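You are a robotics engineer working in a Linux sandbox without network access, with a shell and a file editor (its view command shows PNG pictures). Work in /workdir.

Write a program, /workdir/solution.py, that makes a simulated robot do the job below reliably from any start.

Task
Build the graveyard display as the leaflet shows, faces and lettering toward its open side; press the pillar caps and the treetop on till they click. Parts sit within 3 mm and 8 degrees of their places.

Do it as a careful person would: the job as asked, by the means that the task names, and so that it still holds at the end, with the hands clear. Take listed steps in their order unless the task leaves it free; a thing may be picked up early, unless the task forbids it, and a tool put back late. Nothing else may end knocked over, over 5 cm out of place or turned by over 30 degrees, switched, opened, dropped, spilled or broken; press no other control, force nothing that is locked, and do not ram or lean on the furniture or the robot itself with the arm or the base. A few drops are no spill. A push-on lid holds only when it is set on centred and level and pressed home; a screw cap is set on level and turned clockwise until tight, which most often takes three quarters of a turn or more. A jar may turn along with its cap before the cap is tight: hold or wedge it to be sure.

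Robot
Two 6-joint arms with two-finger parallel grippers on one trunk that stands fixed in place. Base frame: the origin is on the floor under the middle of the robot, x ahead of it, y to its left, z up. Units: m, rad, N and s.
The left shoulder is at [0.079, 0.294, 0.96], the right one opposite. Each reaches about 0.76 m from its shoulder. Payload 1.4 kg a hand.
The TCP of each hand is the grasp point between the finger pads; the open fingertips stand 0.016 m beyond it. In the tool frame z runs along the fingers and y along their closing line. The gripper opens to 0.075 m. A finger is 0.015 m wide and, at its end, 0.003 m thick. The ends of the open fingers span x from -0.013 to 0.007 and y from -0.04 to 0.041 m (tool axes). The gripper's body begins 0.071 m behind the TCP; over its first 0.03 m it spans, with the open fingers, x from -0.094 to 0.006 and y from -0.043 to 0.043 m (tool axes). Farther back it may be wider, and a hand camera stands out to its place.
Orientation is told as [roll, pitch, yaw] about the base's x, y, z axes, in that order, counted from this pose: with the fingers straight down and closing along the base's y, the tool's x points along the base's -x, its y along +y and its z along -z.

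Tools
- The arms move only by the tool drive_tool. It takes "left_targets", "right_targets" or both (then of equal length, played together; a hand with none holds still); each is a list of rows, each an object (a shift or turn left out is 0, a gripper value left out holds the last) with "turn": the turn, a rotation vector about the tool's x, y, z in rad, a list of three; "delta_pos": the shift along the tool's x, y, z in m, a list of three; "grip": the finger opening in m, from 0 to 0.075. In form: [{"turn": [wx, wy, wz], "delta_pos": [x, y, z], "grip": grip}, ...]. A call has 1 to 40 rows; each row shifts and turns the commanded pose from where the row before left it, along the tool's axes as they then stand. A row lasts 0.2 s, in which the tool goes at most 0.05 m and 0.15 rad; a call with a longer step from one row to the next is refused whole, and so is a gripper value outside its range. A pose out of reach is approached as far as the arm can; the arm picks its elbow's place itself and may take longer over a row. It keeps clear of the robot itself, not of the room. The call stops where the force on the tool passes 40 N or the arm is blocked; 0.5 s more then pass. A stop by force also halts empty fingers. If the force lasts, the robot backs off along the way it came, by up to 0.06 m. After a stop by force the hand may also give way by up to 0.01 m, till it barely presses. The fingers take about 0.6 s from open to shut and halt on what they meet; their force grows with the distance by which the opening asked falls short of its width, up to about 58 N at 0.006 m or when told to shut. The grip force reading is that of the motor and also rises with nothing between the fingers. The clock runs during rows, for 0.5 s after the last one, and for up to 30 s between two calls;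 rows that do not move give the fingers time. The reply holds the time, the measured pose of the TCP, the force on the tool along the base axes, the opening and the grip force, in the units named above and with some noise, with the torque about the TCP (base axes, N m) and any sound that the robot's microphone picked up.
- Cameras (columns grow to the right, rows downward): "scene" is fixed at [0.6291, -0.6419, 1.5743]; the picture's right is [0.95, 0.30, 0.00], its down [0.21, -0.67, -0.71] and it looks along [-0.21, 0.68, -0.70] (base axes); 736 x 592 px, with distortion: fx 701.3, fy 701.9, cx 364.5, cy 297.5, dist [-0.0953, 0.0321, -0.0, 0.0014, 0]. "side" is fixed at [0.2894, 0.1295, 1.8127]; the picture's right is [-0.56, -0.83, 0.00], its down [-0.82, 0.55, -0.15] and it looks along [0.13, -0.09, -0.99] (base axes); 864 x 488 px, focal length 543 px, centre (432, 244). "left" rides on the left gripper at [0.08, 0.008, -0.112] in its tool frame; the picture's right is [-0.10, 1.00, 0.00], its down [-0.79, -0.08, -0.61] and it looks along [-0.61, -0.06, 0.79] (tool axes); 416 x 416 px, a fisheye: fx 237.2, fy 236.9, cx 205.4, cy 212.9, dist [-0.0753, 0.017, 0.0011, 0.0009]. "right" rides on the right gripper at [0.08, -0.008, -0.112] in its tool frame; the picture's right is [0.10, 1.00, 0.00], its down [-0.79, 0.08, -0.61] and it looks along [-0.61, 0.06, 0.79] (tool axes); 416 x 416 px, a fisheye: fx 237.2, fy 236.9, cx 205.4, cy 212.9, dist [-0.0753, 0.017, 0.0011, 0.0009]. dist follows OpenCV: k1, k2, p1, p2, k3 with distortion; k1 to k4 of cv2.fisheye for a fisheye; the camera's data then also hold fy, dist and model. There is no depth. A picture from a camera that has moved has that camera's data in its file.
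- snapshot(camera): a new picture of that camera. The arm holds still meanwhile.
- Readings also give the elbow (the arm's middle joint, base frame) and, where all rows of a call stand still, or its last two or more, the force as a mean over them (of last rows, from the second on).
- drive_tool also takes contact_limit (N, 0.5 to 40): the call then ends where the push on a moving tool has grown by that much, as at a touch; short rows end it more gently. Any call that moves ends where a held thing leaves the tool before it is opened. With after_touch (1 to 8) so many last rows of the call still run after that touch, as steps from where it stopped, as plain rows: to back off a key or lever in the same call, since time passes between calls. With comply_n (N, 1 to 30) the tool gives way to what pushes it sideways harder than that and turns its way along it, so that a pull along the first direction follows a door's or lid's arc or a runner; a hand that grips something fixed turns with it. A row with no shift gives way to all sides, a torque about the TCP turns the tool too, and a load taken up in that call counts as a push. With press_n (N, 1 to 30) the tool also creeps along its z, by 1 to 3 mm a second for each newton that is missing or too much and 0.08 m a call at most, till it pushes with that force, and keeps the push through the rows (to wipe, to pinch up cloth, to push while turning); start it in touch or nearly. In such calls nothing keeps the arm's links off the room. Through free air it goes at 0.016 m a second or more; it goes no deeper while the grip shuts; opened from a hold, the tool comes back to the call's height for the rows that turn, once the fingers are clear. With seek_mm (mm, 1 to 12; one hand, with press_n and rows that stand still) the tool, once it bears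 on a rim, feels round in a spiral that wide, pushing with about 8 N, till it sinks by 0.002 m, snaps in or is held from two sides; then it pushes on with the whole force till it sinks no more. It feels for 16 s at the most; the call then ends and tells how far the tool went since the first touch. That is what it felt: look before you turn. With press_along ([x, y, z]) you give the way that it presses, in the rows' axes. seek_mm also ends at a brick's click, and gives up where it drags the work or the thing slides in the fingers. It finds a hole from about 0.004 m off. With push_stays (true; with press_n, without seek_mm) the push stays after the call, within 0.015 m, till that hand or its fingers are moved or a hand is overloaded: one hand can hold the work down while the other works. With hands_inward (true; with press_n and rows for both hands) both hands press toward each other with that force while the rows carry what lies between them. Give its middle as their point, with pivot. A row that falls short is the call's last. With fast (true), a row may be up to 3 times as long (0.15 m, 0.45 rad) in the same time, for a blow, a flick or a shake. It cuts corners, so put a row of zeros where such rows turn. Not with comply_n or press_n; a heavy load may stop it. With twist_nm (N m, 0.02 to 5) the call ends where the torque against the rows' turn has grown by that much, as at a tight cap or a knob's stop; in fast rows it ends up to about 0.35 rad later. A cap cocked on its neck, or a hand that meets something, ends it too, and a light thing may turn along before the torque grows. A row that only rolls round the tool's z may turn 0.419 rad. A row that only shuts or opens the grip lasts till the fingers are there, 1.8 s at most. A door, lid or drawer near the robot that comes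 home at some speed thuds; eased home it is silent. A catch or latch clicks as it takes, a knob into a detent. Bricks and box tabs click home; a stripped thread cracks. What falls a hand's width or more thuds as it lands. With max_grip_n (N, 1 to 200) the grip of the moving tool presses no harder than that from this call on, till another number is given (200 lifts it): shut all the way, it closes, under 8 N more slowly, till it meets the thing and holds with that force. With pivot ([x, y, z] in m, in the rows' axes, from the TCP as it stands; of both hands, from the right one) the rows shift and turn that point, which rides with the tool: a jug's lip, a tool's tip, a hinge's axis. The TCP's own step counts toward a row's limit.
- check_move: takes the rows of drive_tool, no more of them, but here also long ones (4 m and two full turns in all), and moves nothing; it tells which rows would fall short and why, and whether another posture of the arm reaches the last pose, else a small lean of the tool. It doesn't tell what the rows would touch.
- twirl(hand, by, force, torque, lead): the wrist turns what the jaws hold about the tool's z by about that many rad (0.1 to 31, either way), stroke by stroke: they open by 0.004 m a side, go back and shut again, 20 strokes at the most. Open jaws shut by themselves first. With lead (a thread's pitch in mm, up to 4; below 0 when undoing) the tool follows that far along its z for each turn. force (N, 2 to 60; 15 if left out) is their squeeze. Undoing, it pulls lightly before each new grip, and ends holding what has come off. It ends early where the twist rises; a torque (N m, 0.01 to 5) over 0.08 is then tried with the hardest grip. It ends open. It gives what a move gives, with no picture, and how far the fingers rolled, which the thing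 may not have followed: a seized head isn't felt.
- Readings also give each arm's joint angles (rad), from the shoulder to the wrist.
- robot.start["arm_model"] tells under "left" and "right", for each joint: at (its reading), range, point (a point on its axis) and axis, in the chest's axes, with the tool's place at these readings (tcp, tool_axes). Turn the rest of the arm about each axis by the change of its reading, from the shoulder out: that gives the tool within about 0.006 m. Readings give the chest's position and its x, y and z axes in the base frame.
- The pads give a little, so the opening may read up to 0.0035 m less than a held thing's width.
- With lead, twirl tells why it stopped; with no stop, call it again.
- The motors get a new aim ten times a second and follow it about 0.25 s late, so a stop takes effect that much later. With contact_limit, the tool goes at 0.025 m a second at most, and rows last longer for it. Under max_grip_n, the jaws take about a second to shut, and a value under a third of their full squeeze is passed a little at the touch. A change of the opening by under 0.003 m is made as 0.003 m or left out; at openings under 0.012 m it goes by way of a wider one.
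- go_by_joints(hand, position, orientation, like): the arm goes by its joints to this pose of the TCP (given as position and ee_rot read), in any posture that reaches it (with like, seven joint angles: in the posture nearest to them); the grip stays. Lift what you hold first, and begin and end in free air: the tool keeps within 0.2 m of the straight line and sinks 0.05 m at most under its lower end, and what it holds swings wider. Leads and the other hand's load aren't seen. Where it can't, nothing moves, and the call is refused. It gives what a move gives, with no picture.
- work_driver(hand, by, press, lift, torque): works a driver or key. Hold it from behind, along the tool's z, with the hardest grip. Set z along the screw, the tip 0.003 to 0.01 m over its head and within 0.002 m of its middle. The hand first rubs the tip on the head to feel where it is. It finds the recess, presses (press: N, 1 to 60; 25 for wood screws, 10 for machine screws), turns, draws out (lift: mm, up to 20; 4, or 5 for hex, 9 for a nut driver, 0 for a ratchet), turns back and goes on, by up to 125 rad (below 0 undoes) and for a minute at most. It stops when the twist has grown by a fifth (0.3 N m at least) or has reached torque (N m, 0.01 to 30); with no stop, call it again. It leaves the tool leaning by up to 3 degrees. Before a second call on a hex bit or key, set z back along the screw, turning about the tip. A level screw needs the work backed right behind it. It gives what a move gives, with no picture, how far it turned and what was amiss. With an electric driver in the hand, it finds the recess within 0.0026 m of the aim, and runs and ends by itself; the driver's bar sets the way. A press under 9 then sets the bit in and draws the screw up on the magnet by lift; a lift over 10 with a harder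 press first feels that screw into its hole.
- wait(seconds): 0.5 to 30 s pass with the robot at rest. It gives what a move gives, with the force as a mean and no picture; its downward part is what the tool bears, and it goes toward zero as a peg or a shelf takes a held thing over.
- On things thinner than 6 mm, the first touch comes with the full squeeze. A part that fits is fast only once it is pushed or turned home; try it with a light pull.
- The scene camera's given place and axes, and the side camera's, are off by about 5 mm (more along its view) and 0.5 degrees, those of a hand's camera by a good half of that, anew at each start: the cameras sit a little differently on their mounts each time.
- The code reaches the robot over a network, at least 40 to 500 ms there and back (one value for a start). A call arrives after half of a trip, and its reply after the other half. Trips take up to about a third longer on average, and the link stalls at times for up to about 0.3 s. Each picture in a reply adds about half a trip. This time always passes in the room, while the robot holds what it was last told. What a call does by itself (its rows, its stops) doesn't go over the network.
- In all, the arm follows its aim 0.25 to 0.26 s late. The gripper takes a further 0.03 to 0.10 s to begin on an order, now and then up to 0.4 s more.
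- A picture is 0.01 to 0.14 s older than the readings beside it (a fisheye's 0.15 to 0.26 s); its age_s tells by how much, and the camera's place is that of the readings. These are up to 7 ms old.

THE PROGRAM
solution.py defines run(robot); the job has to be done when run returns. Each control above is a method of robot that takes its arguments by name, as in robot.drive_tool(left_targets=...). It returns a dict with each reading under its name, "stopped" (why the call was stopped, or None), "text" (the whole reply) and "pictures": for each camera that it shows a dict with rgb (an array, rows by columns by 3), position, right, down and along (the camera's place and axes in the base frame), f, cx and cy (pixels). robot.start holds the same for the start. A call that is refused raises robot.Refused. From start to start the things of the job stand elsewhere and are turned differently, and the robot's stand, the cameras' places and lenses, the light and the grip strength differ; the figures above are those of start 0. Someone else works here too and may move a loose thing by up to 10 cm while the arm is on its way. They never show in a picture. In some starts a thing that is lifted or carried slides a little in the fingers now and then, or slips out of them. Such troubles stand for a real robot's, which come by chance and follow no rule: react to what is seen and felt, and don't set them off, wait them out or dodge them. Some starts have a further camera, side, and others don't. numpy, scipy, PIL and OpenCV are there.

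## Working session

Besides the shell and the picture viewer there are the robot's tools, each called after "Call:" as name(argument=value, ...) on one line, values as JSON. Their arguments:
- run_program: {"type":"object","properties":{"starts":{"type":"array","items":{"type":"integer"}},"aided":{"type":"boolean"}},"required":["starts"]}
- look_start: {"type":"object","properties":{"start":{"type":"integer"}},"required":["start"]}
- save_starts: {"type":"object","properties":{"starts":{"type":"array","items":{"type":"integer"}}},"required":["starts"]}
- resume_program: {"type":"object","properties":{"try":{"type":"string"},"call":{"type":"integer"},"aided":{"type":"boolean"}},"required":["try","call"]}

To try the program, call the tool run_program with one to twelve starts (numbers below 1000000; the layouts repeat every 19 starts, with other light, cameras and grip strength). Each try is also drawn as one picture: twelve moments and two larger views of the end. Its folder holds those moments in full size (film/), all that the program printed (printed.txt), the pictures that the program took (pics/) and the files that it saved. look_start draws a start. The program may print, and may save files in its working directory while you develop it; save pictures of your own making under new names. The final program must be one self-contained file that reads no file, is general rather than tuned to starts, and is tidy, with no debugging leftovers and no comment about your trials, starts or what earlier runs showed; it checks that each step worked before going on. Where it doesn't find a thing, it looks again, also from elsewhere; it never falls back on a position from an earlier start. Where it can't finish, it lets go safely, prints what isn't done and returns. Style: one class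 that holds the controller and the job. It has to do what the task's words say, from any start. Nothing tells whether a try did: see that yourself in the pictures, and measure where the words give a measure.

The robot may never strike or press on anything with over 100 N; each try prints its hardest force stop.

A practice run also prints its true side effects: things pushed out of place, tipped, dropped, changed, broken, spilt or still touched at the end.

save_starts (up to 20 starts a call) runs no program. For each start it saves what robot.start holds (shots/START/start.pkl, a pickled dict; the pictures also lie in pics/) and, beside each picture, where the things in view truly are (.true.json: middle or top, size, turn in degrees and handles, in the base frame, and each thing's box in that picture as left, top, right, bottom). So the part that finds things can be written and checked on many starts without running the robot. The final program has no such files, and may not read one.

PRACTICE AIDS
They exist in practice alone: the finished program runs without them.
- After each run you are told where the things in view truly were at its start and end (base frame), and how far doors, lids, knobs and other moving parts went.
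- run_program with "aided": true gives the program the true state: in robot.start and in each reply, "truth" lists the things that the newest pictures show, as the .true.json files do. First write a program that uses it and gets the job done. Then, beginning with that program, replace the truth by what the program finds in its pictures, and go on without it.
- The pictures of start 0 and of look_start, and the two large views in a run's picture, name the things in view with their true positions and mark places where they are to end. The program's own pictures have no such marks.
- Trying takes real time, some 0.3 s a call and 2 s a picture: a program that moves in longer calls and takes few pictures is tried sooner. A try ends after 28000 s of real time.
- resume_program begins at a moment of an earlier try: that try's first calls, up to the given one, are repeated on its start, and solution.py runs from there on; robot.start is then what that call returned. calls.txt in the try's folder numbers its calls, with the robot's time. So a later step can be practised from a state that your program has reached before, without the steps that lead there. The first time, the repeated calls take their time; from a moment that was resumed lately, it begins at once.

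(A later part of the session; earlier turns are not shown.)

```bash
cd /workdir; sed -n 1,240p src/h_handle.py
```

```text
    # ------------------------------------------------------------ handling

    def travel(self, arm, tool, gap=None, rest=0):
        """Bring the tool to a pose by a clear route, setting the fingers on the way."""
        goal = solve_arm(arm.side, inverse(arm.root.place) @ tool)[0]
        for strictness in (0.75, 0.6, 0.45, 0.3):
            postures = self.route(arm, goal, arm.gap if gap is None else gap, strictness)
            if postures is not None:
                break
        else:
            raise RuntimeError("no clear route")
        path, before = [], arm.angles
        for posture in postures[1:]:
            q = posture - arm.flaws[6:12]
            q = posture - flaw_table(arm.side, q, np.sign(q - before)) @ arm.flaws
            rows = int(np.max(np.abs(q - before) / [0.05, 0.06, 0.07, 0.1, 0.1, 0.1])) + 2
            path += [before + (q - before) * (0.5 - 0.5 * np.cos(np.pi * k / rows)) for k in range(1, rows + 1)]
            before = q
        arm.parked = False
        self.follow(arm, path, rest, **({} if gap is None else {"grip": gap}))
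        if norm(self.where(arm)[:3, 3] - tool[:3, 3]) > 0.025:
            raise RuntimeError("the arm did not get through")

    def park(self, arm):
        if not arm.parked:
            self.travel(arm, pose((0.28, 0.45 * arm.side, 0.98), hand_turn(0, 15 * DEG)))
            arm.parked = True

    def retreat(self, arm):
        """Draw the hand up out of whatever stands on the table."""
        if not arm.held and self.where(arm)[2, 3] < TABLE + 0.08:
            self.glide(arm, self.where(arm) @ pose(-Z * 0.025), 3)
        rise = TABLE + 0.11 + 0.03 * bool(arm.held) - self.where(arm)[2, 3]
        tools = np.array([shifted(self.where(arm), Z * share * rise) for share in (1, 0.75, 0.5, 0.25)])
        fitting = np.isfinite(self.strain(arm, tools)[1])
        if rise > 0.005 and fitting.any():
            self.glide(arm, tools[fitting.argmax()], 5)

    def check_room(self, arm, tool, gap, without):
        """Make sure that the arm can take this pose as things are known to stand now."""
        postures, strain = self.strain(arm, tool[None])
        if not np.isfinite(strain[0]) or self.room_for(arm, postures, gap, self.obstacles(without))[0] < -1.5 * MM:
            raise RuntimeError("there is no room for the hand")

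    def widest(self, thing, move):
        """The widest useful opening with which the fingers get to a thing."""
        postures = self.strain(move.arm, self.stance(thing) @ move.grasp @ np.array([pose(-Z * back) for back in (0, 0.015, 0.03)]))[0]
        obstacles = self.obstacles([thing])
        room = self.room_for(move.arm, postures, move.opening, obstacles).min()
        for extra in (10 * MM, 6 * MM, 3 * MM):
            if self.room_for(move.arm, postures, move.opening + extra, obstacles).min() > min(room - 0.2 * MM, (OPENING + extra) / 2):
                return min(move.opening + extra, WIDE)
        return move.opening

    def approach(self, arm, tool):
        """Bring the tool to a pose along its fingers, anew if it lands beside it. Tells whether it got there."""
        trim, back = np.zeros(3), -STAND_OFF * tool[:3, 2]
        for allowed in (2 * MM, 2.5 * MM, 3.2 * MM, 4.5 * MM):
            self.land(arm, shifted(tool, -trim), apply(tool, FINGERTIPS), back)
            error = (self.where(arm) - tool)[:3, 3]
            self.note("landed", difference(self.where(arm), tool), arm)
            if norm(error) < allowed:
                return True
            if norm(error) > 7 * MM:
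                break
            trim += 0.4 * error
        self.glide(arm, shifted(tool, back), 4)
        return False

    def reach(self, thing, move):
        """Bring the fingers to a thing, after a last look at it."""
        arm, gap = move.arm, move.opening and self.widest(thing, move)
        self.park(self.other(arm))
        self.travel(arm, self.stance(thing) @ move.grasp @ pose(-Z * STAND_OFF), gap or None, 3)
        if not gap:
            self.set_grip(arm, 0, max_grip_n=200)
            if arm.gap > 1.5 * MM:
                self.set_grip(arm, 30 * MM)
                raise RuntimeError("the fingers have shut on something")
        view = self.snapshot(arm)
        if thing is self.plinth or thing.parent is self.plinth:
            self.need_plinth(view)
        if thing is not self.plinth:
            self.loosen(thing, (0.5, 0.5, 0, 2 * (thing.parent is self.rack), 0, 1))
            self.find_again(view, thing, (6, 6, 2, 3, 3, 10))
        self.notice_gaps(view)
        tool = self.stance(thing) @ move.grasp
        self.check_room(arm, tool, gap, [thing, None if gap else self.seated.get("trunk")])
        if not self.approach(arm, tool):
            self.shake(thing)
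            raise RuntimeError(f"the fingers do not get to the {thing.kind.name}")

    def shake(self, thing):
        """Allow that the fingers have pushed a thing aside or askew."""
        self.loosen(thing, (3, 3, 0, 0, 0, 3) if thing is self.plinth else (3, 3, 0.5, 5, 5, 6))
        thing.sized = False

    def pinch(self, thing, move):
        arm = move.arm
        self.reach(thing, move)
        if thing.kind.name != "fence":
            self.set_grip(arm, 0, max_grip_n=12 if move.leaning else 200)
        elif move.leaning and abs(move.grasp[1, 2]) > np.sin(SLOT_LEAN):
            self.pinch_softly(arm, move.opening)
        else:
            if move.width > 10 * MM:
                self.glide(arm, self.where(arm) @ pose(Z * 3 * MM), 2, 1, free=False)
            self.set_grip(arm, 0, max_grip_n=200)
        self.note("grip", arm, move)
        excess = (12 if move.leaning and thing.kind.name != "trunk" else 4) * MM
        if arm.squeeze < 3 or not max(move.width - 4.5 * MM, 1.2 * MM) < arm.gap < move.width + excess:
            self.release(arm, move.opening)
            self.shake(thing)
            raise RuntimeError(f"the fingers did not get the {thing.kind.name}")

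    def pinch_softly(self, arm, opening):
        """Shut the fingers on a slanting panel just so far that they will still hold it once it lies flat between them."""
        for _ in range(4):
            self.set_grip(arm, SOFT_PINCH, max_grip_n=200)
            self.note("soft", arm.gap * 1e3, arm.squeeze)
            if arm.squeeze < HARD_SQUEEZE:
                return
            self.set_grip(arm, opening)
        self.set_grip(arm, 0)

    def take(self, thing, move):
        """Pinch a thing as the move says and lift it. A slanting pinch stays light until the thing is out of its slot."""
        arm = move.arm
        self.pinch(thing, move)
        start, across = self.where(arm), (self.stance(thing) @ move.held)[:3, 1]
        self.unseat(thing)
        self.attach(thing, arm)
        held = thing.place @ move.held
        middle = apply(held, move.spot)
        thing.place = shifted(turned_about(thing.place, middle, least_turn(held[:3, 1], Y)), -Y * middle[1])
        settled = thing.slot.start + np.array([1, 3, 5])
        self.covariance[settled] = self.covariance[:, settled] = 0
        arm.held, arm.pinch, thing.setbacks = thing, middle * [1, 0, 1], 0
        askew = 5 if move.leaning and thing.kind.name != "fence" else 0.7
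        self.loosen(thing, (1.5, 0.25, 2.5, askew, 4, askew) if move.leaning else (0.3, 0.25, 0.3, 0.7, 1, 0.7), arm.pinch)
        if move.leaning:
            if thing.kind.name != "fence":
                self.glide(arm, shifted(start, Z * 16 * MM), 5, 1, free=False)
            self.draw_out(arm, start, across * (across @ start[:3, 2]) * (thing.kind.name == "fence"), move.width)
        self.glide(arm, shifted(start, Z * move.lift), 5, 3)
        self.track_held(self.snapshot(arm))

    def draw_out(self, arm, start, slant, width):
        """Pull ever harder on a thing that a slanting pinch may jam in its slot, until it is free. Then hold it fast.

        Part way out, the pull is eased and the hand lets the thing lean into line with the fingers, so that it does not spring."""
        aim, force, level = start, 2.5, 0
        for _ in range(32):
            risen = (self.where(arm) - start)[2, 3]
            if risen > (13 if arm.gap < width + 0.5 * MM else 28) * MM or force > 12:
                break
            if risen > level + 4.5 * MM and arm.gap > width:
                aim, force, level = shifted(start, -0.035 * slant * (1 - 0.14 / max(norm(slant), 0.14))), 2, risen
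            self.press(arm, self.readings_for(arm, shifted(aim, Z * risen)), force * (Z + 0.5 * slant * (force > 2)),
                       apply(self.where(arm), arm.pinch))
            self.note("pull", force, arm.gap * 1e3, arm.squeeze, difference(self.where(arm), start) / UNITS)
            force += 0.7
        self.send(arm, [arm.command] * 5, grip=0, max_grip_n=200)

    def release(self, arm, gap):
        """Let go and draw the hand back along its fingers."""
        if arm.held:
            self.attach(arm.held, None)
            arm.held = None
        if gap:
            self.set_grip(arm, gap)
        self.glide(arm, self.where(arm) @ pose(-Z * STAND_OFF), 4, 3)

    def track_held(self, view):
        """Find how the held thing lies in the fingers now. A panel that is held by its faces stays in the plane of the pads."""
        arm, thing = view.arm, view.arm.held
        if arm.gap < 1.2 * MM:
            self.drop(arm)
        by_faces = thing.kind.name == "fence" and arm.gap < 10 * MM
        play = np.where(IN_PLANE | (not by_faces), 1, 0.15)
        self.loosen(thing, play * (0.15, 0.03, 0.15, 0.1, 0.3, 0.1), arm.pinch)
        if self.screened(view, thing):
            return
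        if by_faces:
            self.find_swing(view)
        for slack in ((1, 0.1, 3, 0.5, 4, 0.5), (4, 0.5, 5, 3, 20, 3)):
            if self.track(view, thing, play * slack, arm.pinch):
                return
        if not self.screened(view, thing, 0.8):
            raise RuntimeError(f"the {thing.kind.name} is not held as it should be")

    def find_swing(self, view):
        """Find by how much a held panel has turned in the pinch. Seen edge-on, it shows too little for one fit to follow."""
        arm, thing, angles, known = view.arm, view.arm.held, np.arange(-40, 41, 4), self.covariance.copy()
        self.loosen(thing, (1.5, 0.1, 1.5, 0.3, 3, 0.3), arm.pinch)
        firmness, self.covariance = np.linalg.inv(self.foresee(arm.camera, thing)[1]), known
        starts = [inverse(arm.camera.place) @ turned_about(thing.place, arm.pinch, Y * angle * DEG) for angle in angles]
        bodies = self.contest(view, thing, [(start, firmness) for start in starts], [1, 1, 0.5, 0, 0])
        misfits = np.array([body.misfit for body in bodies])
        best = np.argmin(misfits + np.where(angles, 30 + np.abs(angles), 0))
        self.note("swing", angles[np.argmin(misfits)], angles[best], float(misfits[angles == 0][0] - misfits.min()))
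        if angles[best]:
            thing.place = nudged(thing.place, difference(arm.camera.place @ bodies[best].place, thing.place) * IN_PLANE)
            slide = 0.5 + 0.06 * abs(angles[best])
            self.loosen(thing, (slide, 0.03, slide, 0.1, 2, 0.1), arm.pinch)

    def put_down(self, thing, move):
        """Set the held thing on the table."""
        arm = move.arm
        goal = move.tool @ inverse(move.held)
        self.travel(arm, shifted(goal, Z * 0.03) @ inverse(thing.place), rest=3)
        view = self.snapshot(arm)
        self.loosen(thing, (0.15, 0.03, 0.15, 0.1, 0.3, 0.1), arm.pinch)
        self.track(view, thing, (1, 0.1, 3, 0.5, 4, 0.5), arm.pinch)
        self.glide(arm, shifted(goal, -Z * 0.5 * MM) @ inverse(thing.place), 6, 1, free=False)
        self.release(arm, move.width + OPENING)
        thing.sized = lean_of(thing.place) < 8 * DEG and not thing.failures
        if lean_of(thing.place) < (thing.kind.rights + 8) * DEG:
            middle = apply(thing.place, thing.shape.middle)
            upright = turn(least_turn(thing.place[:3, 2], Z)) @ thing.place[:3, :3]
            self.reset(thing, None, resting(thing.shape, upright, *middle[:2]), (2, 2, 0.1, 0.1, 0.1, 3))
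        else:
            self.loosen(thing, (1.5, 1.5, 1, 3, 3, 4))
        self.find_again(self.snapshot(arm), thing, (6, 6, 1, 5, 5, 10))

    def seat_pose(self, seat):
        """Where a seat truly is, given how the parts that carry it stand."""
        place = self.where(getattr(self, seat.base)) @ seat.place
        tops = [apply(self.where(self.seated[name]), (0, 0, 0.06)) for name in seat.on if name in self.seated]
        if tops and len(tops) == len(seat.on):
            place[:2, 3] = np.mean(tops, 0)[:2]
        if len(tops) == 2:
            place[:3, :3] = rot_z(np.arctan2(*(tops[1] - tops[0])[1::-1]))
        return place

    def need_plinth(self, view):
        """Track the plinth in a view and tell whether it shows there. If it has been moved, all plans are void."""
        before = self.where(self.plinth)
        seen = self.watch_plinth(view)
        if self.plinth.lost or norm(self.where(self.plinth)[:3, 3] - before[:3, 3]) > 0.012:
```

```bash
cd /workdir; sed -n 240,460p src/h_handle.py
```

```text
        if self.plinth.lost or norm(self.where(self.plinth)[:3, 3] - before[:3, 3]) > 0.012:
            raise RuntimeError("the plinth is not where it was")
        return seen

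    def sight_seat(self, arm, seat, first):
        """Look at the held thing and at what is to carry it. The first look must show the place; a later one may be too low."""
        view = self.snapshot(arm)
        seen = self.need_plinth(view) if seat.base == "plinth" else self.track(view, getattr(self, seat.base), np.zeros(6))
        self.track_held(view)
        for name in seat.on:
            self.loosen(self.seated[name], (0.1, 0.1, 0, 0.15, 0.15, 0.3))
            if self.track(view, self.seated[name], (0.3, 0.3, 0.3, 1, 1, 2)):
                seen = True
            else:
                self.doubtful |= self.in_plain_sight(view, self.seated[name])
        if not seen and seat.base == "plinth" and (first or self.overlooks_plinth(view)):
            self.doubtful = True
            raise RuntimeError(f"the {seat.name}'s place is not in sight")

    def likely_gap(self, thing, seat, misses):
        """The shift from the seat that is most likely to fit, given the tool poses that did not."""
        base = getattr(self, seat.base)
        slope = both(self.where(base)[:3, :3]) @ self.relate(base, thing)[1]
        spread = (slope @ self.covariance @ slope.T)[:2, :2]
        grid = np.stack(np.meshgrid(*[np.arange(-24, 25) * 0.25 * MM] * 2), -1)
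        belief = 0
        for share, wider in ((0.7, spread + np.eye(2) * (0.35 * MM) ** 2), (0.3, 6 * spread + np.eye(2) * (0.8 * MM) ** 2)):
            belief += share / np.sqrt(np.linalg.det(wider)) * np.exp(-0.5 * np.sum(grid @ np.linalg.inv(wider) * grid, -1))
        middle, ruled_out = self.seat_pose(seat)[:2, 3], (0.5 + 0.03 * len(misses)) * MM
        for miss in misses:
            tried = (self.where(base) @ miss @ thing.place)[:2, 3] - middle
            belief *= 1 - 0.6 * np.exp(-0.5 * np.sum((grid - tried) ** 2, -1) / ruled_out ** 2)
        return np.r_[grid.reshape(-1, 2)[blurred(belief, 2.5).argmax()], 0]

    def insert(self, thing, seat, move):
        """Lower the held thing into its seat. Where it meets the rim, lift it and try again."""
        arm, base = move.arm, getattr(self, seat.base)
        spin = pose(rotation=self.seat_pose(seat)[:3, :3].T @ (move.tool @ inverse(move.held))[:3, :3])

        def tool(height, aside=np.zeros(3)):
            return shifted(self.seat_pose(seat) @ spin, aside + Z * height) @ inverse(thing.place)

        def offset():
            return self.where(thing)[:3, 3] - self.seat_pose(seat)[:3, 3]

        def lower(height, rows, rest=1):
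            self.glide(arm, shifted(aim, Z * (height - offset()[2] + (self.where(arm) - aim)[2, 3])), rows, rest, free=False)

        def sink():
            """Go down by stages for as long as the thing follows and does not just slide or turn in the fingers."""
            while True:
                before = offset()[2]
                lower(max(before - 13 * MM, -4 * MM), 4, 2)
                if not 2 * MM < offset()[2] < before - 9 * MM:
                    self.track_held(self.snapshot(arm))
                    if not 2 * MM < offset()[2] < before - 5 * MM or lean_of(self.where(thing)) > 5 * DEG:
                        break
            self.note("down", offset(), aside, seat, arm)
            if seat.clicks and offset()[2] < -2 * MM:
                self.doubtful = True
                raise RuntimeError(f"the {seat.name} has met nothing to carry it")
            return (offset()[2] < 6 * MM or seat.clicks) and norm(offset()[:2]) < 5 * MM and lean_of(self.where(thing)) < 12 * DEG

        rim = seat.depth
        sighting_height = TABLE + LOW_VIEW + 8 * MM - (tool(0) @ arm.camera.place)[2, 3]
        self.travel(arm, tool(max(rim + HOVER, sighting_height)), rest=3)
        self.sight_seat(arm, seat, True)
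        self.check_room(arm, tool(0), move.width, [thing])
        trim, gain, misses = np.zeros(3), 0.8, []
        for attempt in range(18):
            looking = attempt % 6 == 0
            height = rim + (7 if looking else 0.5) * MM
            aside = self.likely_gap(thing, seat, misses)
            aim = tool(height, aside - trim)
            self.land(arm, aim, self.seat_pose(seat)[:3, 3] + Z * height, Z * 12 * MM, 3 if looking else 1)
            error = (offset() - aside - Z * height) * [1, 1, looking]
            self.note("hover", offset(), aside, seat, arm)
            trim, gain = trim + gain * error, max(0.3, gain / (1 + gain))
            if looking:
                self.sight_seat(arm, seat, False)
            elif norm(error) < 1.8 * MM:
                misses.append(self.relate(base, arm)[0])
                lower(max(rim - 7 * MM, -2 * MM), 4)
                misses.append(self.relate(base, arm)[0])
                self.note("try", offset(), aside, seat, arm)
                if seat.kind.name == "cap":
                    thing.fast = offset()[2] < rim - 1.5 * MM and self.click(arm, thing.place[:3, 3], self.where(thing)[:3, 3])
                    if thing.fast:
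                        return
                elif offset()[2] < rim - 3 * MM:
                    if sink():
                        return
                    lower(rim + 3 * MM, 3)
                    self.check_room(arm, tool(0), move.width, [thing])
                elif len(misses) <= 2:
                    touching = self.relate(base, thing)[0]
                    touching[2, 3] += rim - 0.7 * MM - offset()[2]
                    self.fuse([sighting(base, thing, touching, np.diag([0, 0, (0.7 * MM) ** -2, 0, 0, 0]))])
        self.glide(arm, tool(rim + HOVER), 3)
        self.balks.append((seat.name, tool(0)[:3, :3]))
        thing.setbacks, self.doubtful = thing.setbacks + 1, self.doubtful or bool(seat.on)
        raise RuntimeError(f"the {thing.kind.name} does not go in")

    def click(self, arm, tip, over, hardest=34):
        """Press down ever harder with a point of the tool, keeping it over a point, for as long as something resists.

        Tells whether something clicked."""
        start = shifted(self.where(arm), (over - apply(self.where(arm), tip)) * [1, 1, 0])
        point, trim, heard = apply(start, tip), np.zeros(3), self.clicks
        for force in range(6, hardest + 1, 4):
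            drift = apply(self.where(arm), tip) - point
            if norm(drift) > (8 + 0.2 * force) * MM:
                break
            trim -= 0.6 * drift * [1, 1, 0]
            reply = self.press(arm, self.readings_for(arm, shifted(start, trim + drift * Z)), -Z * force, point)
            self.note("press", force, (apply(self.where(arm), tip) - point) / MM, arm.force, reply["stopped"], self.clicks - heard)
            if self.clicks > heard or reply["stopped"]:
                break
        self.press(arm, arm.angles, np.zeros(3), point)
        return self.clicks > heard

    def place(self, thing, seat, move):
        """Put the held thing into a seat, let go and see how it stands."""
        arm, base = move.arm, getattr(self, seat.base)
        self.insert(thing, seat, move)
        self.release(arm, move.width + OPENING)
        loose = seat.clicks and not thing.fast
        place = inverse(self.where(base)) @ pose(self.seat_pose(seat)[:3, 3] + Z * 3 * MM * loose, rot_z(yaw_of(thing.place)))
        self.reset(thing, base, place, (0.7, 0.7, 2, 2, 2, 3) if loose else (0.3, 0.3, 0.3, 1, 1, 2))
        view = self.snapshot(arm)
        self.watch_plinth(view)
        expected, known = thing.place, self.covariance.copy()
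        if not (self.track(view, thing, (3, 3, 5, 6, 6, 6)) and self.sits(thing, seat)):
            thing.place, self.covariance, self.doubtful = expected, known, True
        self.note("placed", thing, seat, not self.doubtful)
        if seat.base == "plinth":
            self.seated[seat.name] = thing

    def sits(self, thing, seat):
        """Whether a part is in its seat; one that is yet to be pressed on may still stand higher."""
        place, goal = self.where(thing), self.seat_pose(seat)
        step = (place[:3, 3] - goal[:3, 3]) / MM
        spin = wrap(yaw_of(place) - yaw_of(goal), 2 * np.pi / thing.kind.turns)
        if seat.clicks:
            return thing.fast or norm(step[:2]) < 3 and step[2] < 7
        return (thing.faced and norm(step[:2]) < 2.8 and -7 < step[2] < (1.8 if seat.on else 2.5) and lean_of(place) < 7 * DEG
                and (thing.kind.turns == ROUND or abs(spin) < (5 if thing.kind.name in ("doll", "ghost") else 10) * DEG))

    def carry(self, things, goals=None, seat=None):
        """Make the next move toward bringing one of the things to a goal pose, or out of the way."""
        self.busy = things[0]
        move = self.plan(things, goals, seat)
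        if not move and self.busy.failures and self.busy.parent not in self.arms:
            move = self.make_room(things, goals, seat)
        if not move and self.busy.parent in self.arms:
            move = self.any_way_down(self.busy)
        if not move:
            for thing in things:
                lying = lean_of(thing.place) > 45 * DEG
                hopeless = thing.failures > (1 if lying else 5) and not self.plan([thing])
                if thing.parent is None and (hopeless or lying and thing.kind.name == "fence"):
                    return self.rake(thing)
            raise RuntimeError(f"no way to move the {self.busy.kind.name}")
        thing = self.busy = move.thing
        self.note("plan", thing, seat.name if seat else "aside " + thing.kind.name, move)
        self.park(self.other(move.arm))
        if not move.arm.held:
            self.take(thing, move)
            slip = difference(inverse(thing.place), move.held)
            if norm(slip[:3]) > 6 * MM or norm(slip[3:]) > 8 * DEG:
                return
        if move.seat:
            self.place(thing, move.seat, move)
        else:
            self.put_down(thing, move)

    def rake(self, thing):
        """Slide a part that the fingers cannot pinch where it is, and look for it anew."""
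        self.busy, move = thing, self.raking(thing)
        if not move:
            raise RuntimeError(f"the {thing.kind.name} is out of reach")
        self.note("rake", move.arm.name, move.cost, move.shift * 1e3, apply(move.grasp, FINGERTIPS) * 1e3)
        self.reach(thing, move)
        arm, start = move.arm, shifted(self.where(thing) @ move.grasp, -Z * 8 * MM)
        self.glide(arm, start, 3, 1, free=False)
        self.note("raked", difference(self.where(arm), start) / UNITS, arm.force)
        self.glide(arm, shifted(start, move.shift), 10, 1, free=False)
        self.note("raked", difference(self.where(arm), start) / UNITS, arm.force)
        thing.place = shifted(thing.place, move.shift)
        self.glide(arm, shifted(self.where(arm), Z * 20 * MM - 0.1 * move.shift), 3)
        self.lose(thing)
        self.retreat(arm)

    def press_treetop(self, seat):
        """Press the treetop on with the shut fingers in its fork, holding the trunk upright."""
        tree = self.busy = self.seated[seat.name]
        options, obstacles = [], self.obstacles([tree, self.seated["trunk"]])
        for arm in self.arms:
            tools = self.where(tree) @ FORK_PRESSES
            postures, strain = self.strain(arm, np.array([tools, tools @ pose(-Z * STAND_OFF)]))
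            costs = strain.max(0) + np.where(self.room_for(arm, postures[0], 0, obstacles) > 2 * MM, 0, np.inf)
            costs += 0.4 * (np.arange(len(tools)) > 1) + self.chance.exponential(0.3 * tree.failures, len(tools))
            options += [Record(arm=arm, grasp=grasp, opening=0, cost=cost) for grasp, cost in zip(FORK_PRESSES, costs)]
        move = min(options, key=lambda move: move.cost)
        if not np.isfinite(move.cost):
            raise RuntimeError("the treetop is out of reach")
        self.note("fork", move.arm.name, move.cost)
        self.reach(tree, move)
        home = pose((self.where(self.plinth) @ seat.place)[:3, 3], rot_z(yaw_of(self.where(tree))))
        tree.fast |= self.click(move.arm, FINGERTIPS, apply(home, FORK), 10 if tree.fast else 34)
        self.release(move.arm, 0)
        self.reset(tree, self.plinth, inverse(self.where(self.plinth)) @ home, (1.5, 1.5, 0.5 if tree.fast else 2.5, 2, 2, 3))
        view = self.snapshot(move.arm)
        self.watch_plinth(view)
        if not self.track(view, tree, (6, 6, 2, 6, 6, 8)) and not tree.fast:
            self.lose(tree)
        self.note("placed", tree, seat, tree.fast)
        if not self.done(seat):
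            self.doubtful = True
            raise RuntimeError("the treetop is not on yet")
```

```bash
cd /workdir; cat src/i_job.py
```

```text
    # ------------------------------------------------------------ moving the plinth within reach

    def hardship(self, places):
        """For poses of the plinth: how hard the arms would find it to fill the open seats."""
        roots = np.array([arm.root.place[:2, 3] for arm in self.arms])
        fetching = (np.maximum(np.linalg.norm(roots - self.where(self.rack)[:2, 3], axis=1) - 0.56, 0) / 0.05) ** 2
        total = np.zeros(len(places))
        for seat in SEATS:
            if self.done(seat):
                continue
            if seat.kind.name == "fence":
                strains = [self.strain(arm, (places @ seat.place)[:, None] @ FENCE_HOLDS)[1].min(1) for arm in self.arms]
                total += np.minimum(np.min(strains + (fetching - fetching.min())[:, None], 0), 30)
            else:
                distances = np.linalg.norm((places @ seat.place)[:, None, :2, 3] - roots, axis=-1).min(1)
                total += (np.maximum(distances - (0.5 if seat.clicks else 0.54), 0) / (0.04 if seat.clicks else 0.06)) ** 2
        return total

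    def better_place(self):
        """A shift of the plinth that is worth making and the parts in its way, or None."""
        here, bench = self.where(self.plinth), self.where(self.rack)
        now = self.hardship(here[None])[0]
        if now < (12 if self.drags else 5):
            return None
        grid = np.stack(np.meshgrid(np.arange(-0.03, 0.42, 0.01), np.arange(-0.175, 0.02, 0.01), [0]), -1).reshape(-1, 3)
        shifts = (apply(bench, grid) - here[:3, 3]) * [1, 1, 0]
        places = np.array([shifted(here, shift) for shift in shifts])
        corners = (inverse(bench) @ places) @ np.array([(x * MM, y * MM, 0, 1) for x, y in CORNERS.values()]).T
        costs = self.hardship(places) + 6 * np.linalg.norm(shifts, axis=1) + (np.maximum(-0.225 - corners[:, 1].min(1), 0) / 0.015) ** 4
        shifts, costs = shifts[costs < now], costs[costs < now]
        ways = np.linspace(0, 1, 7)[:, None, None, None] * (shifts @ here[:3, :3])[:, None, :2]
        blockers = []
        for thing in self.things:
            points = thinned(apply(inverse(here) @ self.where(thing), thing.kind.points)[:, :2], 0.012)
            if thing is self.leaflet:
                points = apply(inverse(here) @ self.where(thing), np.linspace((-0.21, 0, 0), (0.21, 0, 0), 30))[:, :2]
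            if thing.lost or thing is self.plinth or thing.parent is self.plinth:
                continue
            room = np.abs(points - ways).max(-1).min(-1) - 0.084
            if thing in self.parts and thing.parent is None:
                blocking = (room.min(0) < np.minimum(0.012, room[0] - 0.002)) | (room[-1] < 0.012)
                blockers.append((thing, blocking))
                costs = costs + 0.7 * blocking
            else:
                costs = costs + np.where(room.min(0) < np.minimum(0.008, room[0] - 0.001), np.inf, 0)
        if not len(costs) or costs.min() > now - 2:
            return None
        best = costs.argmin()
        self.note("drag", shifts[best] * 1e3, now, costs[best], [thing.kind.name for thing, blocking in blockers if blocking[best]])
        return shifts[best], [thing for thing, blocking in blockers if blocking[best]]

    def drag(self, shift):
        """Slide the plinth, holding it by two free pegs or by a part that stands in a square pocket."""
        self.busy, options = self.plinth, []
        riders = [thing for thing in self.things if thing is self.plinth or thing.parent is self.plinth]
        carriers = {name for seat in SEATS if seat.name in self.seated for name in seat.on}
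        for handle in [self.plinth] + [thing for name, thing in self.seated.items() if name not in carriers
                                       and thing.kind.name in ("mound", "headstone", "pillar")]:
            grasps = grasp_table(handle.kind)
            station = self.source_station(handle, grasps)
            station.costs += self.make_station(grasps, shifted(station.place, shift)).costs
            station.checked = np.isinf(station.costs)
            for index, arm in enumerate(self.arms):
                self.check_station(station, grasps, index, np.zeros(len(grasps.costs)), self.obstacles([handle]))
                costs = np.where(station.checked[index], station.costs[index], np.inf)
                for choice in zip(*np.unravel_index(np.argsort(costs, None)[:5], costs.shape)):
                    move = make_move(arm, grasps, *choice)
                    move.thing, move.cost = handle, costs[choice]
                    postures = self.strain(arm, (shifted(station.place, shift) @ move.grasp)[None])[0]
                    if np.isfinite(move.cost) and self.room_for(arm, postures, move.opening, self.obstacles(riders))[0] > 2 * MM:
                        options.append(move)
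        if not options:
            raise RuntimeError("the plinth cannot be brought within reach")
        move = min(options, key=lambda move: move.cost)
        self.note("handle", move.thing.kind.name, move.arm.name, move.cost, move.width * 1e3)
        self.pinch(move.thing, move)
        arm, start = move.arm, self.where(move.arm)
        self.glide(arm, shifted(start, shift), 4 + int(norm(shift) / 0.008), 1, free=False)
        place = self.where(arm) @ inverse(start) @ self.where(self.plinth)
        self.reset(self.plinth, None, pose((*place[:2, 3], TABLE), rot_z(yaw_of(place))), (2, 2, 0, 0, 0, 2))
        self.release(arm, move.opening)
        self.drags += 1
        self.need_plinth(self.snapshot(arm))

    # ------------------------------------------------------------ the job

    def done(self, seat):
        thing = self.seated.get(seat.name)
        if thing and seat.name == "treetop":
            return thing.fast and norm((thing.place[:3, 3] - seat.place[:3, 3])[:2]) < 2.5 * MM
        return bool(thing)

    def locked(self, seat):
        """Whether a seat's part carries another, or is shut in by a cap."""
        return any(seat.name in other.on or other.clicks and set(other.on) & set(seat.on)
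                   for other in SEATS if other.name in self.seated and other is not seat)

    def take_stock(self):
        """Count the parts as seated that sit in their seats."""
        for seat in SEATS:
            thing = self.occupant(seat)
            if (seat.name not in self.seated and thing and self.sits(thing, seat) and all(name in self.seated for name in seat.on)
                    and (thing.fast or seat.kind.name != "cap")):
                self.attach(thing, self.plinth)
                self.seated[seat.name] = thing

    def second_opinion(self, view, thing):
        """The step from where a part on the plinth is taken to be to where one view shows it, or None if it is not there.

        What the view cannot tell is not a number."""
        known, doubt = self.covariance.copy(), FENCE_DOUBT if thing.kind.name == "fence" else SEAT_DOUBT
        self.loosen(thing, doubt)
        found, self.covariance = self.fit(view, thing), known
        if not found or found.misfit > 0.9 or found.backing < -0.1:
            return None
        camera = self.relate(self.plinth, view.arm.camera)[0]
        scaled = both(camera[:3, :3]) * (doubt * UNITS)[:, None]
        left = np.diag(np.linalg.inv(np.eye(6) + scaled @ found.information @ scaled.T))
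        self.note("opinion", thing, found, np.where(left < 0.5, difference(camera @ found.place, thing.place) / UNITS, np.nan))
        return np.where(left < 0.5, difference(camera @ found.place, thing.place), np.nan)

    def audit(self):
        """Look at the display from several sides and count out the parts that most views show to be amiss."""
        seats = [seat for seat in SEATS if seat.name in self.seated]
        middles = np.array([apply(self.where(self.seated[seat.name]), seat.kind.shape.middle) for seat in seats])
        opinions, marked = {seat.name: [] for seat in seats}, [thing for thing in self.seated.values() if thing.kind.face]
        for seat in seats:
            self.seated[seat.name].signs[:] = 0
            if seat.kind.name == "fence":
                self.reset(self.seated[seat.name], self.plinth, seat.place, (0.3, 0.3, 0.3, 0.5, 0.5, 0.3))
        for view in islice(self.views_of(middles + Z * 0.012, np.ones((len(seats), len(SIDES))), self.arms, 0.18), 4):
            for seat in seats:
                if not self.plinth.lost and self.in_plain_sight(view, self.seated[seat.name]):
                    opinions[seat.name].append(self.second_opinion(view, self.seated[seat.name]))
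            expect(view, self.scene(view))
            for thing in marked * (not self.plinth.lost):
                self.read_face(view, thing)
        self.doubtful = self.plinth.lost
        for thing in marked:
            self.note("face", thing.kind.name, 5 * int(thing.signs.argmax()), thing.signs.max(), thing.signs[0], self.faces_elsewhere(thing))
            thing.faced = not self.faces_elsewhere(thing)
        for seat in seats[::-1]:
            thing, steps = self.seated[seat.name], [step for step in opinions[seat.name] if step is not None]
            thing.place = nudged(thing.place, np.nanmedian(steps + [np.zeros(6)], 0))
            self.note("placed", thing, seat, self.sits(thing, seat), len(steps), len(opinions[seat.name]))
            if thing.fast or self.locked(seat):
                continue
            if len(opinions[seat.name]) > 2 * len(steps):
                self.lose(thing)
            elif not self.sits(thing, seat):
                self.loosen(thing, SEAT_DOUBT)
                self.unseat(thing)

    def fill(self, seat, strays):
        """Make the next move toward filling a seat, if possible with a part that strays on the plinth."""
        things = [arm.held for arm in self.arms if arm.held] or strays or [
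            thing for thing in self.parts if thing.kind is seat.kind and not thing.lost and thing not in self.seated.values()]
        if not things:
            raise RuntimeError(f"no {seat.kind.name} is to be found")
        if not things[0].faced and things[0].parent not in self.arms:
            self.busy = things[0]
            self.inspect(things[0])
        if things[0].faced:
            spins = FACE_SPINS[::3] if seat.name == "treetop" else FACE_SPINS[:1]
            self.carry(things, self.seat_pose(seat) @ spins, seat)
        else:
            spots = self.free_spots(things[0], self.obstacles(things))
            self.carry(things, [pose((x, y, TABLE), rot_z(yaw * DEG)) for x, y in spots for yaw in (-110, -90, -70)])

    def step(self):
        """Do the next thing that the job needs. Tells whether there was any."""
        self.busy, self.reserved = None, []
        held = [arm.held for arm in self.arms if arm.held]
        if not self.surveyed:
            self.survey()
            return True
        if self.plinth.lost:
            self.search(self.plinth)
            return True
        self.take_stock()
        seat = next((seat for seat in SEATS if not self.done(seat)), None)
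        stage = "whole" if seat is None else seat.kind.name if seat.kind.name in ("pillar", "cap") else None
        lost = [thing for thing in self.parts if thing.lost and thing.searches < (4 if seat and thing.kind is seat.kind else 2)]
        strays = [thing for thing in self.parts if not thing.lost and thing not in self.seated.values() and not held
                  and np.all(np.abs(apply(self.relate(self.plinth, thing)[0], thing.shape.middle)[:2]) < 0.09)]
        unsized = [thing for thing in self.parts if not thing.lost and not thing.sized and thing.parent is None]
        patience = len(self.seated) + sum(thing.failures for thing in self.parts)
        better = seat and self.plinth.failures < 3 + patience and self.better_place()
        if better:
            swept = [apply(shifted(self.where(self.plinth), k * better[0]), self.plinth.shape.solids[0].corners) for k in (0, 1)]
            self.reserved = [make_obstacle(model([solid(np.vstack(swept) / MM, "grass")]), np.eye(4), 0.012)]
        if self.doubtful and self.seated:
            self.audit()
        elif held and (better or seat is None or held[0].kind is not seat.kind or held[0].setbacks > 1 and held[0].setbacks % 3 != 1):
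            self.carry(held)
        elif unsized and not held:
            self.size_up(unsized[0])
        elif lost and not held:
            self.search(min(lost, key=lambda thing: thing.searches))
        elif stage and stage not in self.audited and not held:
            self.audit()
            if all(self.done(other) for other in SEATS[:SEATS.index(seat) if seat else None]):
                self.audited.add(stage)
        elif seat is None:
            return False
        elif any(thing.kind is not seat.kind for thing in strays):
            self.carry([thing for thing in strays if thing.kind is not seat.kind][:1])
        elif better and better[1]:
            self.carry(better[1])
        elif better:
            self.drag(better[0])
        elif seat.name in self.seated:
            self.press_treetop(seat)
        else:
            self.fill(seat, strays)
        return True

    def blame(self, thing):
        """Count a failure against a thing. After every second one a loose part is looked for anew."""
        thing.failures += 1
        thing.setbacks += 1
        if thing.failures % 2 == 0 and thing in self.parts and thing.parent not in self.arms and thing not in self.seated.values():
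            self.lose(thing)

    def build(self):
        """Work until the display stands, or until too much has gone wrong."""
        troubles, shaken = 0, False
        for _ in range(200):
            self.note("keep", "")
            try:
                if shaken:
                    shaken = False
                    for arm in self.arms:
                        self.retreat(arm)
                if not self.step():
                    break
            except Exception as trouble:
                self.note("trouble", trouble)
                print(f"Setback: {trouble}.")
                troubles, shaken = troubles + 1, True
                if self.busy:
                    self.blame(self.busy)
                if troubles > 30:
                    break
        self.finish()

    def let_go(self, arm):
        """Lower what the hand holds until it touches, and release it."""
        if arm.held:
            lowest = apply(self.where(arm.held), arm.held.shape.corners)[:, 2].min()
            self.glide(arm, shifted(self.where(arm), Z * (TABLE - lowest)), 12, free=False, contact_limit=8)
            self.release(arm, arm.gap + OPENING)

    def finish(self):
        """Let go, draw both hands clear and say what is not done."""
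        for action, arm in product((self.let_go, self.retreat, self.park), self.arms):
            try:
                action(arm)
            except Exception as trouble:
                print(f"Setback with the {arm.name} arm: {trouble}.")
        undone = [seat.name for seat in SEATS if not self.done(seat)]
        print("Not done: " + ", ".join(undone) + "." if undone else "The graveyard display is built.")
```

```bash
cd /workdir; ls runs/074_start368/pics | tr '\n' ' ' | cut -c1-2500; echo; sed -n 640,700p runs/074_start368/calls.txt | cut -c1-200; cat tools/pic.py; cat tmp/held.py
```

```text
000_left.json 000_left.png 000_right.json 000_right.png 000_scene.json 000_scene.png 000_side.json 000_side.png 006_left.json 006_left.png 009_left.json 009_left.png 012_left.json 012_left.png 014_left.json 014_left.png 017_left.json 017_left.png 019_left.json 019_left.png 022_left.json 022_left.png 024_left.json 024_left.png 029_right.json 029_right.png 032_right.json 032_right.png 034_right.json 034_right.png 037_right.json 037_right.png 039_right.json 039_right.png 042_right.json 042_right.png 044_right.json 044_right.png 047_right.json 047_right.png 052_right.json 052_right.png 058_right.json 058_right.png 060_right.json 060_right.png 065_right.json 065_right.png 067_right.json 067_right.png 073_right.json 073_right.png 076_right.json 076_right.png 080_right.json 080_right.png 083_right.json 083_right.png 091_right.json 091_right.png 093_right.json 093_right.png 098_right.json 098_right.png 100_right.json 100_right.png 108_right.json 108_right.png 111_right.json 111_right.png 116_right.json 116_right.png 119_right.json 119_right.png 122_right.json 122_right.png 127_right.json 127_right.png 131_right.json 131_right.png 133_right.json 133_right.png 139_right.json 139_right.png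 143_right.json 143_right.png 146_right.json 146_right.png 151_right.json 151_right.png 155_right.json 155_right.png 157_right.json 157_right.png 166_right.json 166_right.png 168_right.json 168_right.png 171_right.json 171_right.png 194_right.json 194_right.png 197_right.json 197_right.png 200_right.json 200_right.png 215_right.json 215_right.png 217_right.json 217_right.png 220_right.json 220_right.png 244_right.json 244_right.png 268_right.json 268_right.png 293_right.json 293_right.png 297_right.json 297_right.png 300_right.json 300_right.png 302_right.json 302_right.png 305_right.json 305_right.png 307_right.json 307_right.png 309_right.json 309_right.png 311_right.json 311_right.png 314_right.json 314_right.png 319_right.json 319_right.png 321_right.json 321_right.png 325_right.json 325_right.png 327_right.json 327_right.png 331_left.json 331_left.png 333_left.json 333_left.png 336_right.json 336_right.png 342_right.json 342_right.png 344_right.json 344_right.png 348_right.json 348_right.png 350_right.json 350_right.png 352_right.json 352_right.png 356_right.json 356_right.png 358_right.json 358_right.png 363_right.json 363_right.png 366_right.json 366_right.png 369_right.json 369_right.png 375_right.json 375_right.png 378_right.json 378_right.png 381_left.json 381_left.png 383

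640 1302.9 s drive_tool
641 1304.1 s drive_tool
642 1306.5 s drive_tool
643 1308.0 s drive_tool
644 1309.8 s drive_tool
645 1311.6 s drive_tool
646 1313.3 s drive_tool
647 1315.1 s drive_tool
648 1315.2 s snapshot
649 1317.8 s drive_tool
650 1319.7 s drive_tool
651 1319.8 s snapshot
652 1326.0 s drive_tool
653 1331.0 s drive_tool
654 1331.1 s snapshot
655 1332.4 s drive_tool
656 1334.8 s drive_tool
657 1335.8 s drive_tool
658 1336.9 s drive_tool
659 1339.3 s drive_tool
660 1340.2 s drive_tool
661 1342.4 s drive_tool
662 1342.5 s snapshot
663 1346.2 s drive_tool
664 1346.3 s snapshot
665 1348.9 s drive_tool
666 1351.7 s drive_tool
667 1351.7 s snapshot
668 1355.5 s drive_tool
669 1358.0 s drive_tool
670 1359.1 s drive_tool
671 1361.5 s drive_tool
672 1362.4 s drive_tool
673 1364.7 s drive_tool
674 1365.9 s drive_tool
675 1366.7 s drive_tool
676 1367.9 s drive_tool
677 1368.7 s drive_tool
678 1369.4 s drive_tool
679 1370.2 s drive_tool
680 1370.2 s snapshot
681 1373.7 s drive_tool
682 1376.1 s drive_tool
683 1377.2 s drive_tool
684 1379.6 s drive_tool
685 1380.8 s drive_tool
686 1383.2 s drive_tool
687 1384.5 s drive_tool
688 1387.1 s drive_tool
689 1388.5 s drive_tool
690 1391.0 s drive_tool
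691 1392.4 s drive_tool
692 1395.3 s drive_tool
693 1395.4 s snapshot
694 1399.2 s drive_tool
695 1401.8 s drive_tool
696 1403.2 s drive_tool
697 1405.7 s drive_tool
698 1407.1 s drive_tool
699 1409.7 s drive_tool
700 1411.0 s drive_tool
import sys,glob,cv2,numpy as np
sys.path.insert(0,'/workdir/tools'); from tile import tile
# pic.py RUN call... : the pictures taken at these calls (snapshot calls), cropped
d='/workdir/runs/'+sys.argv[1]; snaps=[int(l.split()[0]) for l in open(d+'/calls.txt') if 'snapshot' in l]
fs=[f for f in sorted(glob.glob(d+'/pics/*.png'),key=lambda f:int(f.split('/')[-1].split('_')[0]) if f.split('/')[-1][0].isdigit() else 0) if '/000_' not in f and '_end' not in f]
full='full' in sys.argv; snaps=snaps[-len(fs):]; ims=[]; names=[]
for n in [int(x) for x in sys.argv[2:] if x!='full']:
    k=int(np.argmin(np.abs(np.array(snaps)-n))); im=cv2.imread(fs[k])[::-1,::-1]
    im=im if full else cv2.resize(im[120:340,100:320],None,fx=1.5,fy=1.5,interpolation=cv2.INTER_CUBIC)
    ims.append((255*(im/255.)**.7).astype('uint8')); names.append(str(snaps[k]))
print(len(fs),len(snaps)); cv2.imwrite('/workdir/tmp/a.png',tile(ims,4 if not full else 3,names))
exec(open('/workdir/tools/off.py').read())
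def shot3(s,R,n,gap=.003):
    R.at=n; name='left' if 'left' in R.files[n] else 'right'; arm=s.arms[name=='right']; p=R.snapshot(name)['pictures'][name]
    arm.position=(inverse(arm_root(arm.side)) @ given_pose(p) @ inverse(CAMERA_MOUNTS[arm.side]))[:3,3]; arm.gap=gap; arm.way=np.zeros(6); s.wander(arm,.5); return shot(s,R,arm,n)
def hold(s,R,n,tilt,x=0):
    v=shot3(s,R,n); arm=v.arm; t=min(s.all('fence'),key=lambda t:norm(s.where(t)[:3,3]-s.where(arm)[:3,3]))
    held=pose((x,0,.039),hand_turn(0,tilt*DEG))@pose(-PAD_SPOTS[0])
    s.reset(t,arm,inverse(held),(1.5,.25,2.5,.7,4,.7),PAD_SPOTS[0]); arm.held=t; arm.pinch=PAD_SPOTS[0]; return arm,t
def tell(s,arm,t):
    p=t.place; print('   -> in-plane %.1f'%(np.arctan2(-p[0,2],-p[2,2])/DEG), 'pinch in fence', f1(apply(inverse(p),arm.pinch)*1e3), 'sd',f1(np.sqrt(np.diag(s.covariance[t.slot,t.slot]))/UNITS))
```

```bash
cd /workdir; python tools/pic.py 074_start368 651 654 662 664 667 680 693 705; cat tools/off.py
```

```text
167 167
# offline: exec(open('tools/off.py').read()); s=load('034_start1')
import os,glob,sys
os.environ['OPENBLAS_NUM_THREADS']='1'
exec(compile(''.join(open(f).read() for f in sorted(glob.glob('/workdir/src/[a-y]_*.py'))+['/workdir/tools/dev.py']),'/workdir/tmp/all.py','exec'))
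open('/workdir/tmp/all.py','w').write(''.join(open(f).read() for f in sorted(glob.glob('/workdir/src/[a-y]_*.py'))+['/workdir/tools/dev.py']))
class NoRobot:
    start={}
    class Refused(Exception): pass
def load(run,n=None):
    fs=sorted(glob.glob(f'/workdir/runs/{run}/state_*.pkl')); f=fs[-1] if n is None else [x for x in fs if int(x[-8:-4])<=n][-1]
    print(f); return restored(Dev,NoRobot(),f)
import json
class Replay:
    """Gives the recorded pictures of a run by call number."""
    start={}
    class Refused(Exception): pass
    def __init__(s,run):
        d='/workdir/runs/'+run; snaps=[int(l.split()[0]) for l in open(d+'/calls.txt') if 'snapshot' in l]
        fs=[f for f in sorted(glob.glob(d+'/pics/*.png'),key=lambda f:int(f.split('/')[-1].split('_')[0]) if f.split('/')[-1][0].isdigit() else 0) if '/000_' not in f and '_end' not in f]
        s.files=dict(zip(snaps[-len(fs):],fs)); s.at=0
    def snapshot(s,camera):
        f=s.files[s.at]; p=json.load(open(f[:-4]+'.json')); p['rgb']=cv2.imread(f)[...,::-1]; s.last=p
        if 'centre' in p: p['cx'],p['cy']=p['centre']
        return {'pictures':{camera:p}}
def shot(s,R,arm,n):
    s.robot.r=R; R.at=n; s.robot.n=n-1; return s.snapshot(arm)
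def shot2(s,R,n):
    R.at=n; name='left' if 'left' in R.files[n] else 'right'; arm=s.arms[name=='right']; p=R.snapshot(name)['pictures'][name]
    arm.position=(inverse(arm_root(arm.side)) @ given_pose(p) @ inverse(CAMERA_MOUNTS[arm.side]))[:3,3]; arm.gap=.075; arm.way=np.zeros(6); s.wander(arm,.3); return shot(s,R,arm,n)
def true_of(st,word):
    T=json.load(open(glob.glob(f'/workdir/shots/{st}/pics/*scene.true.json')[0])); T=T['things'] if isinstance(T,dict) else T
    return [t for t in T if word in t['name']]
```

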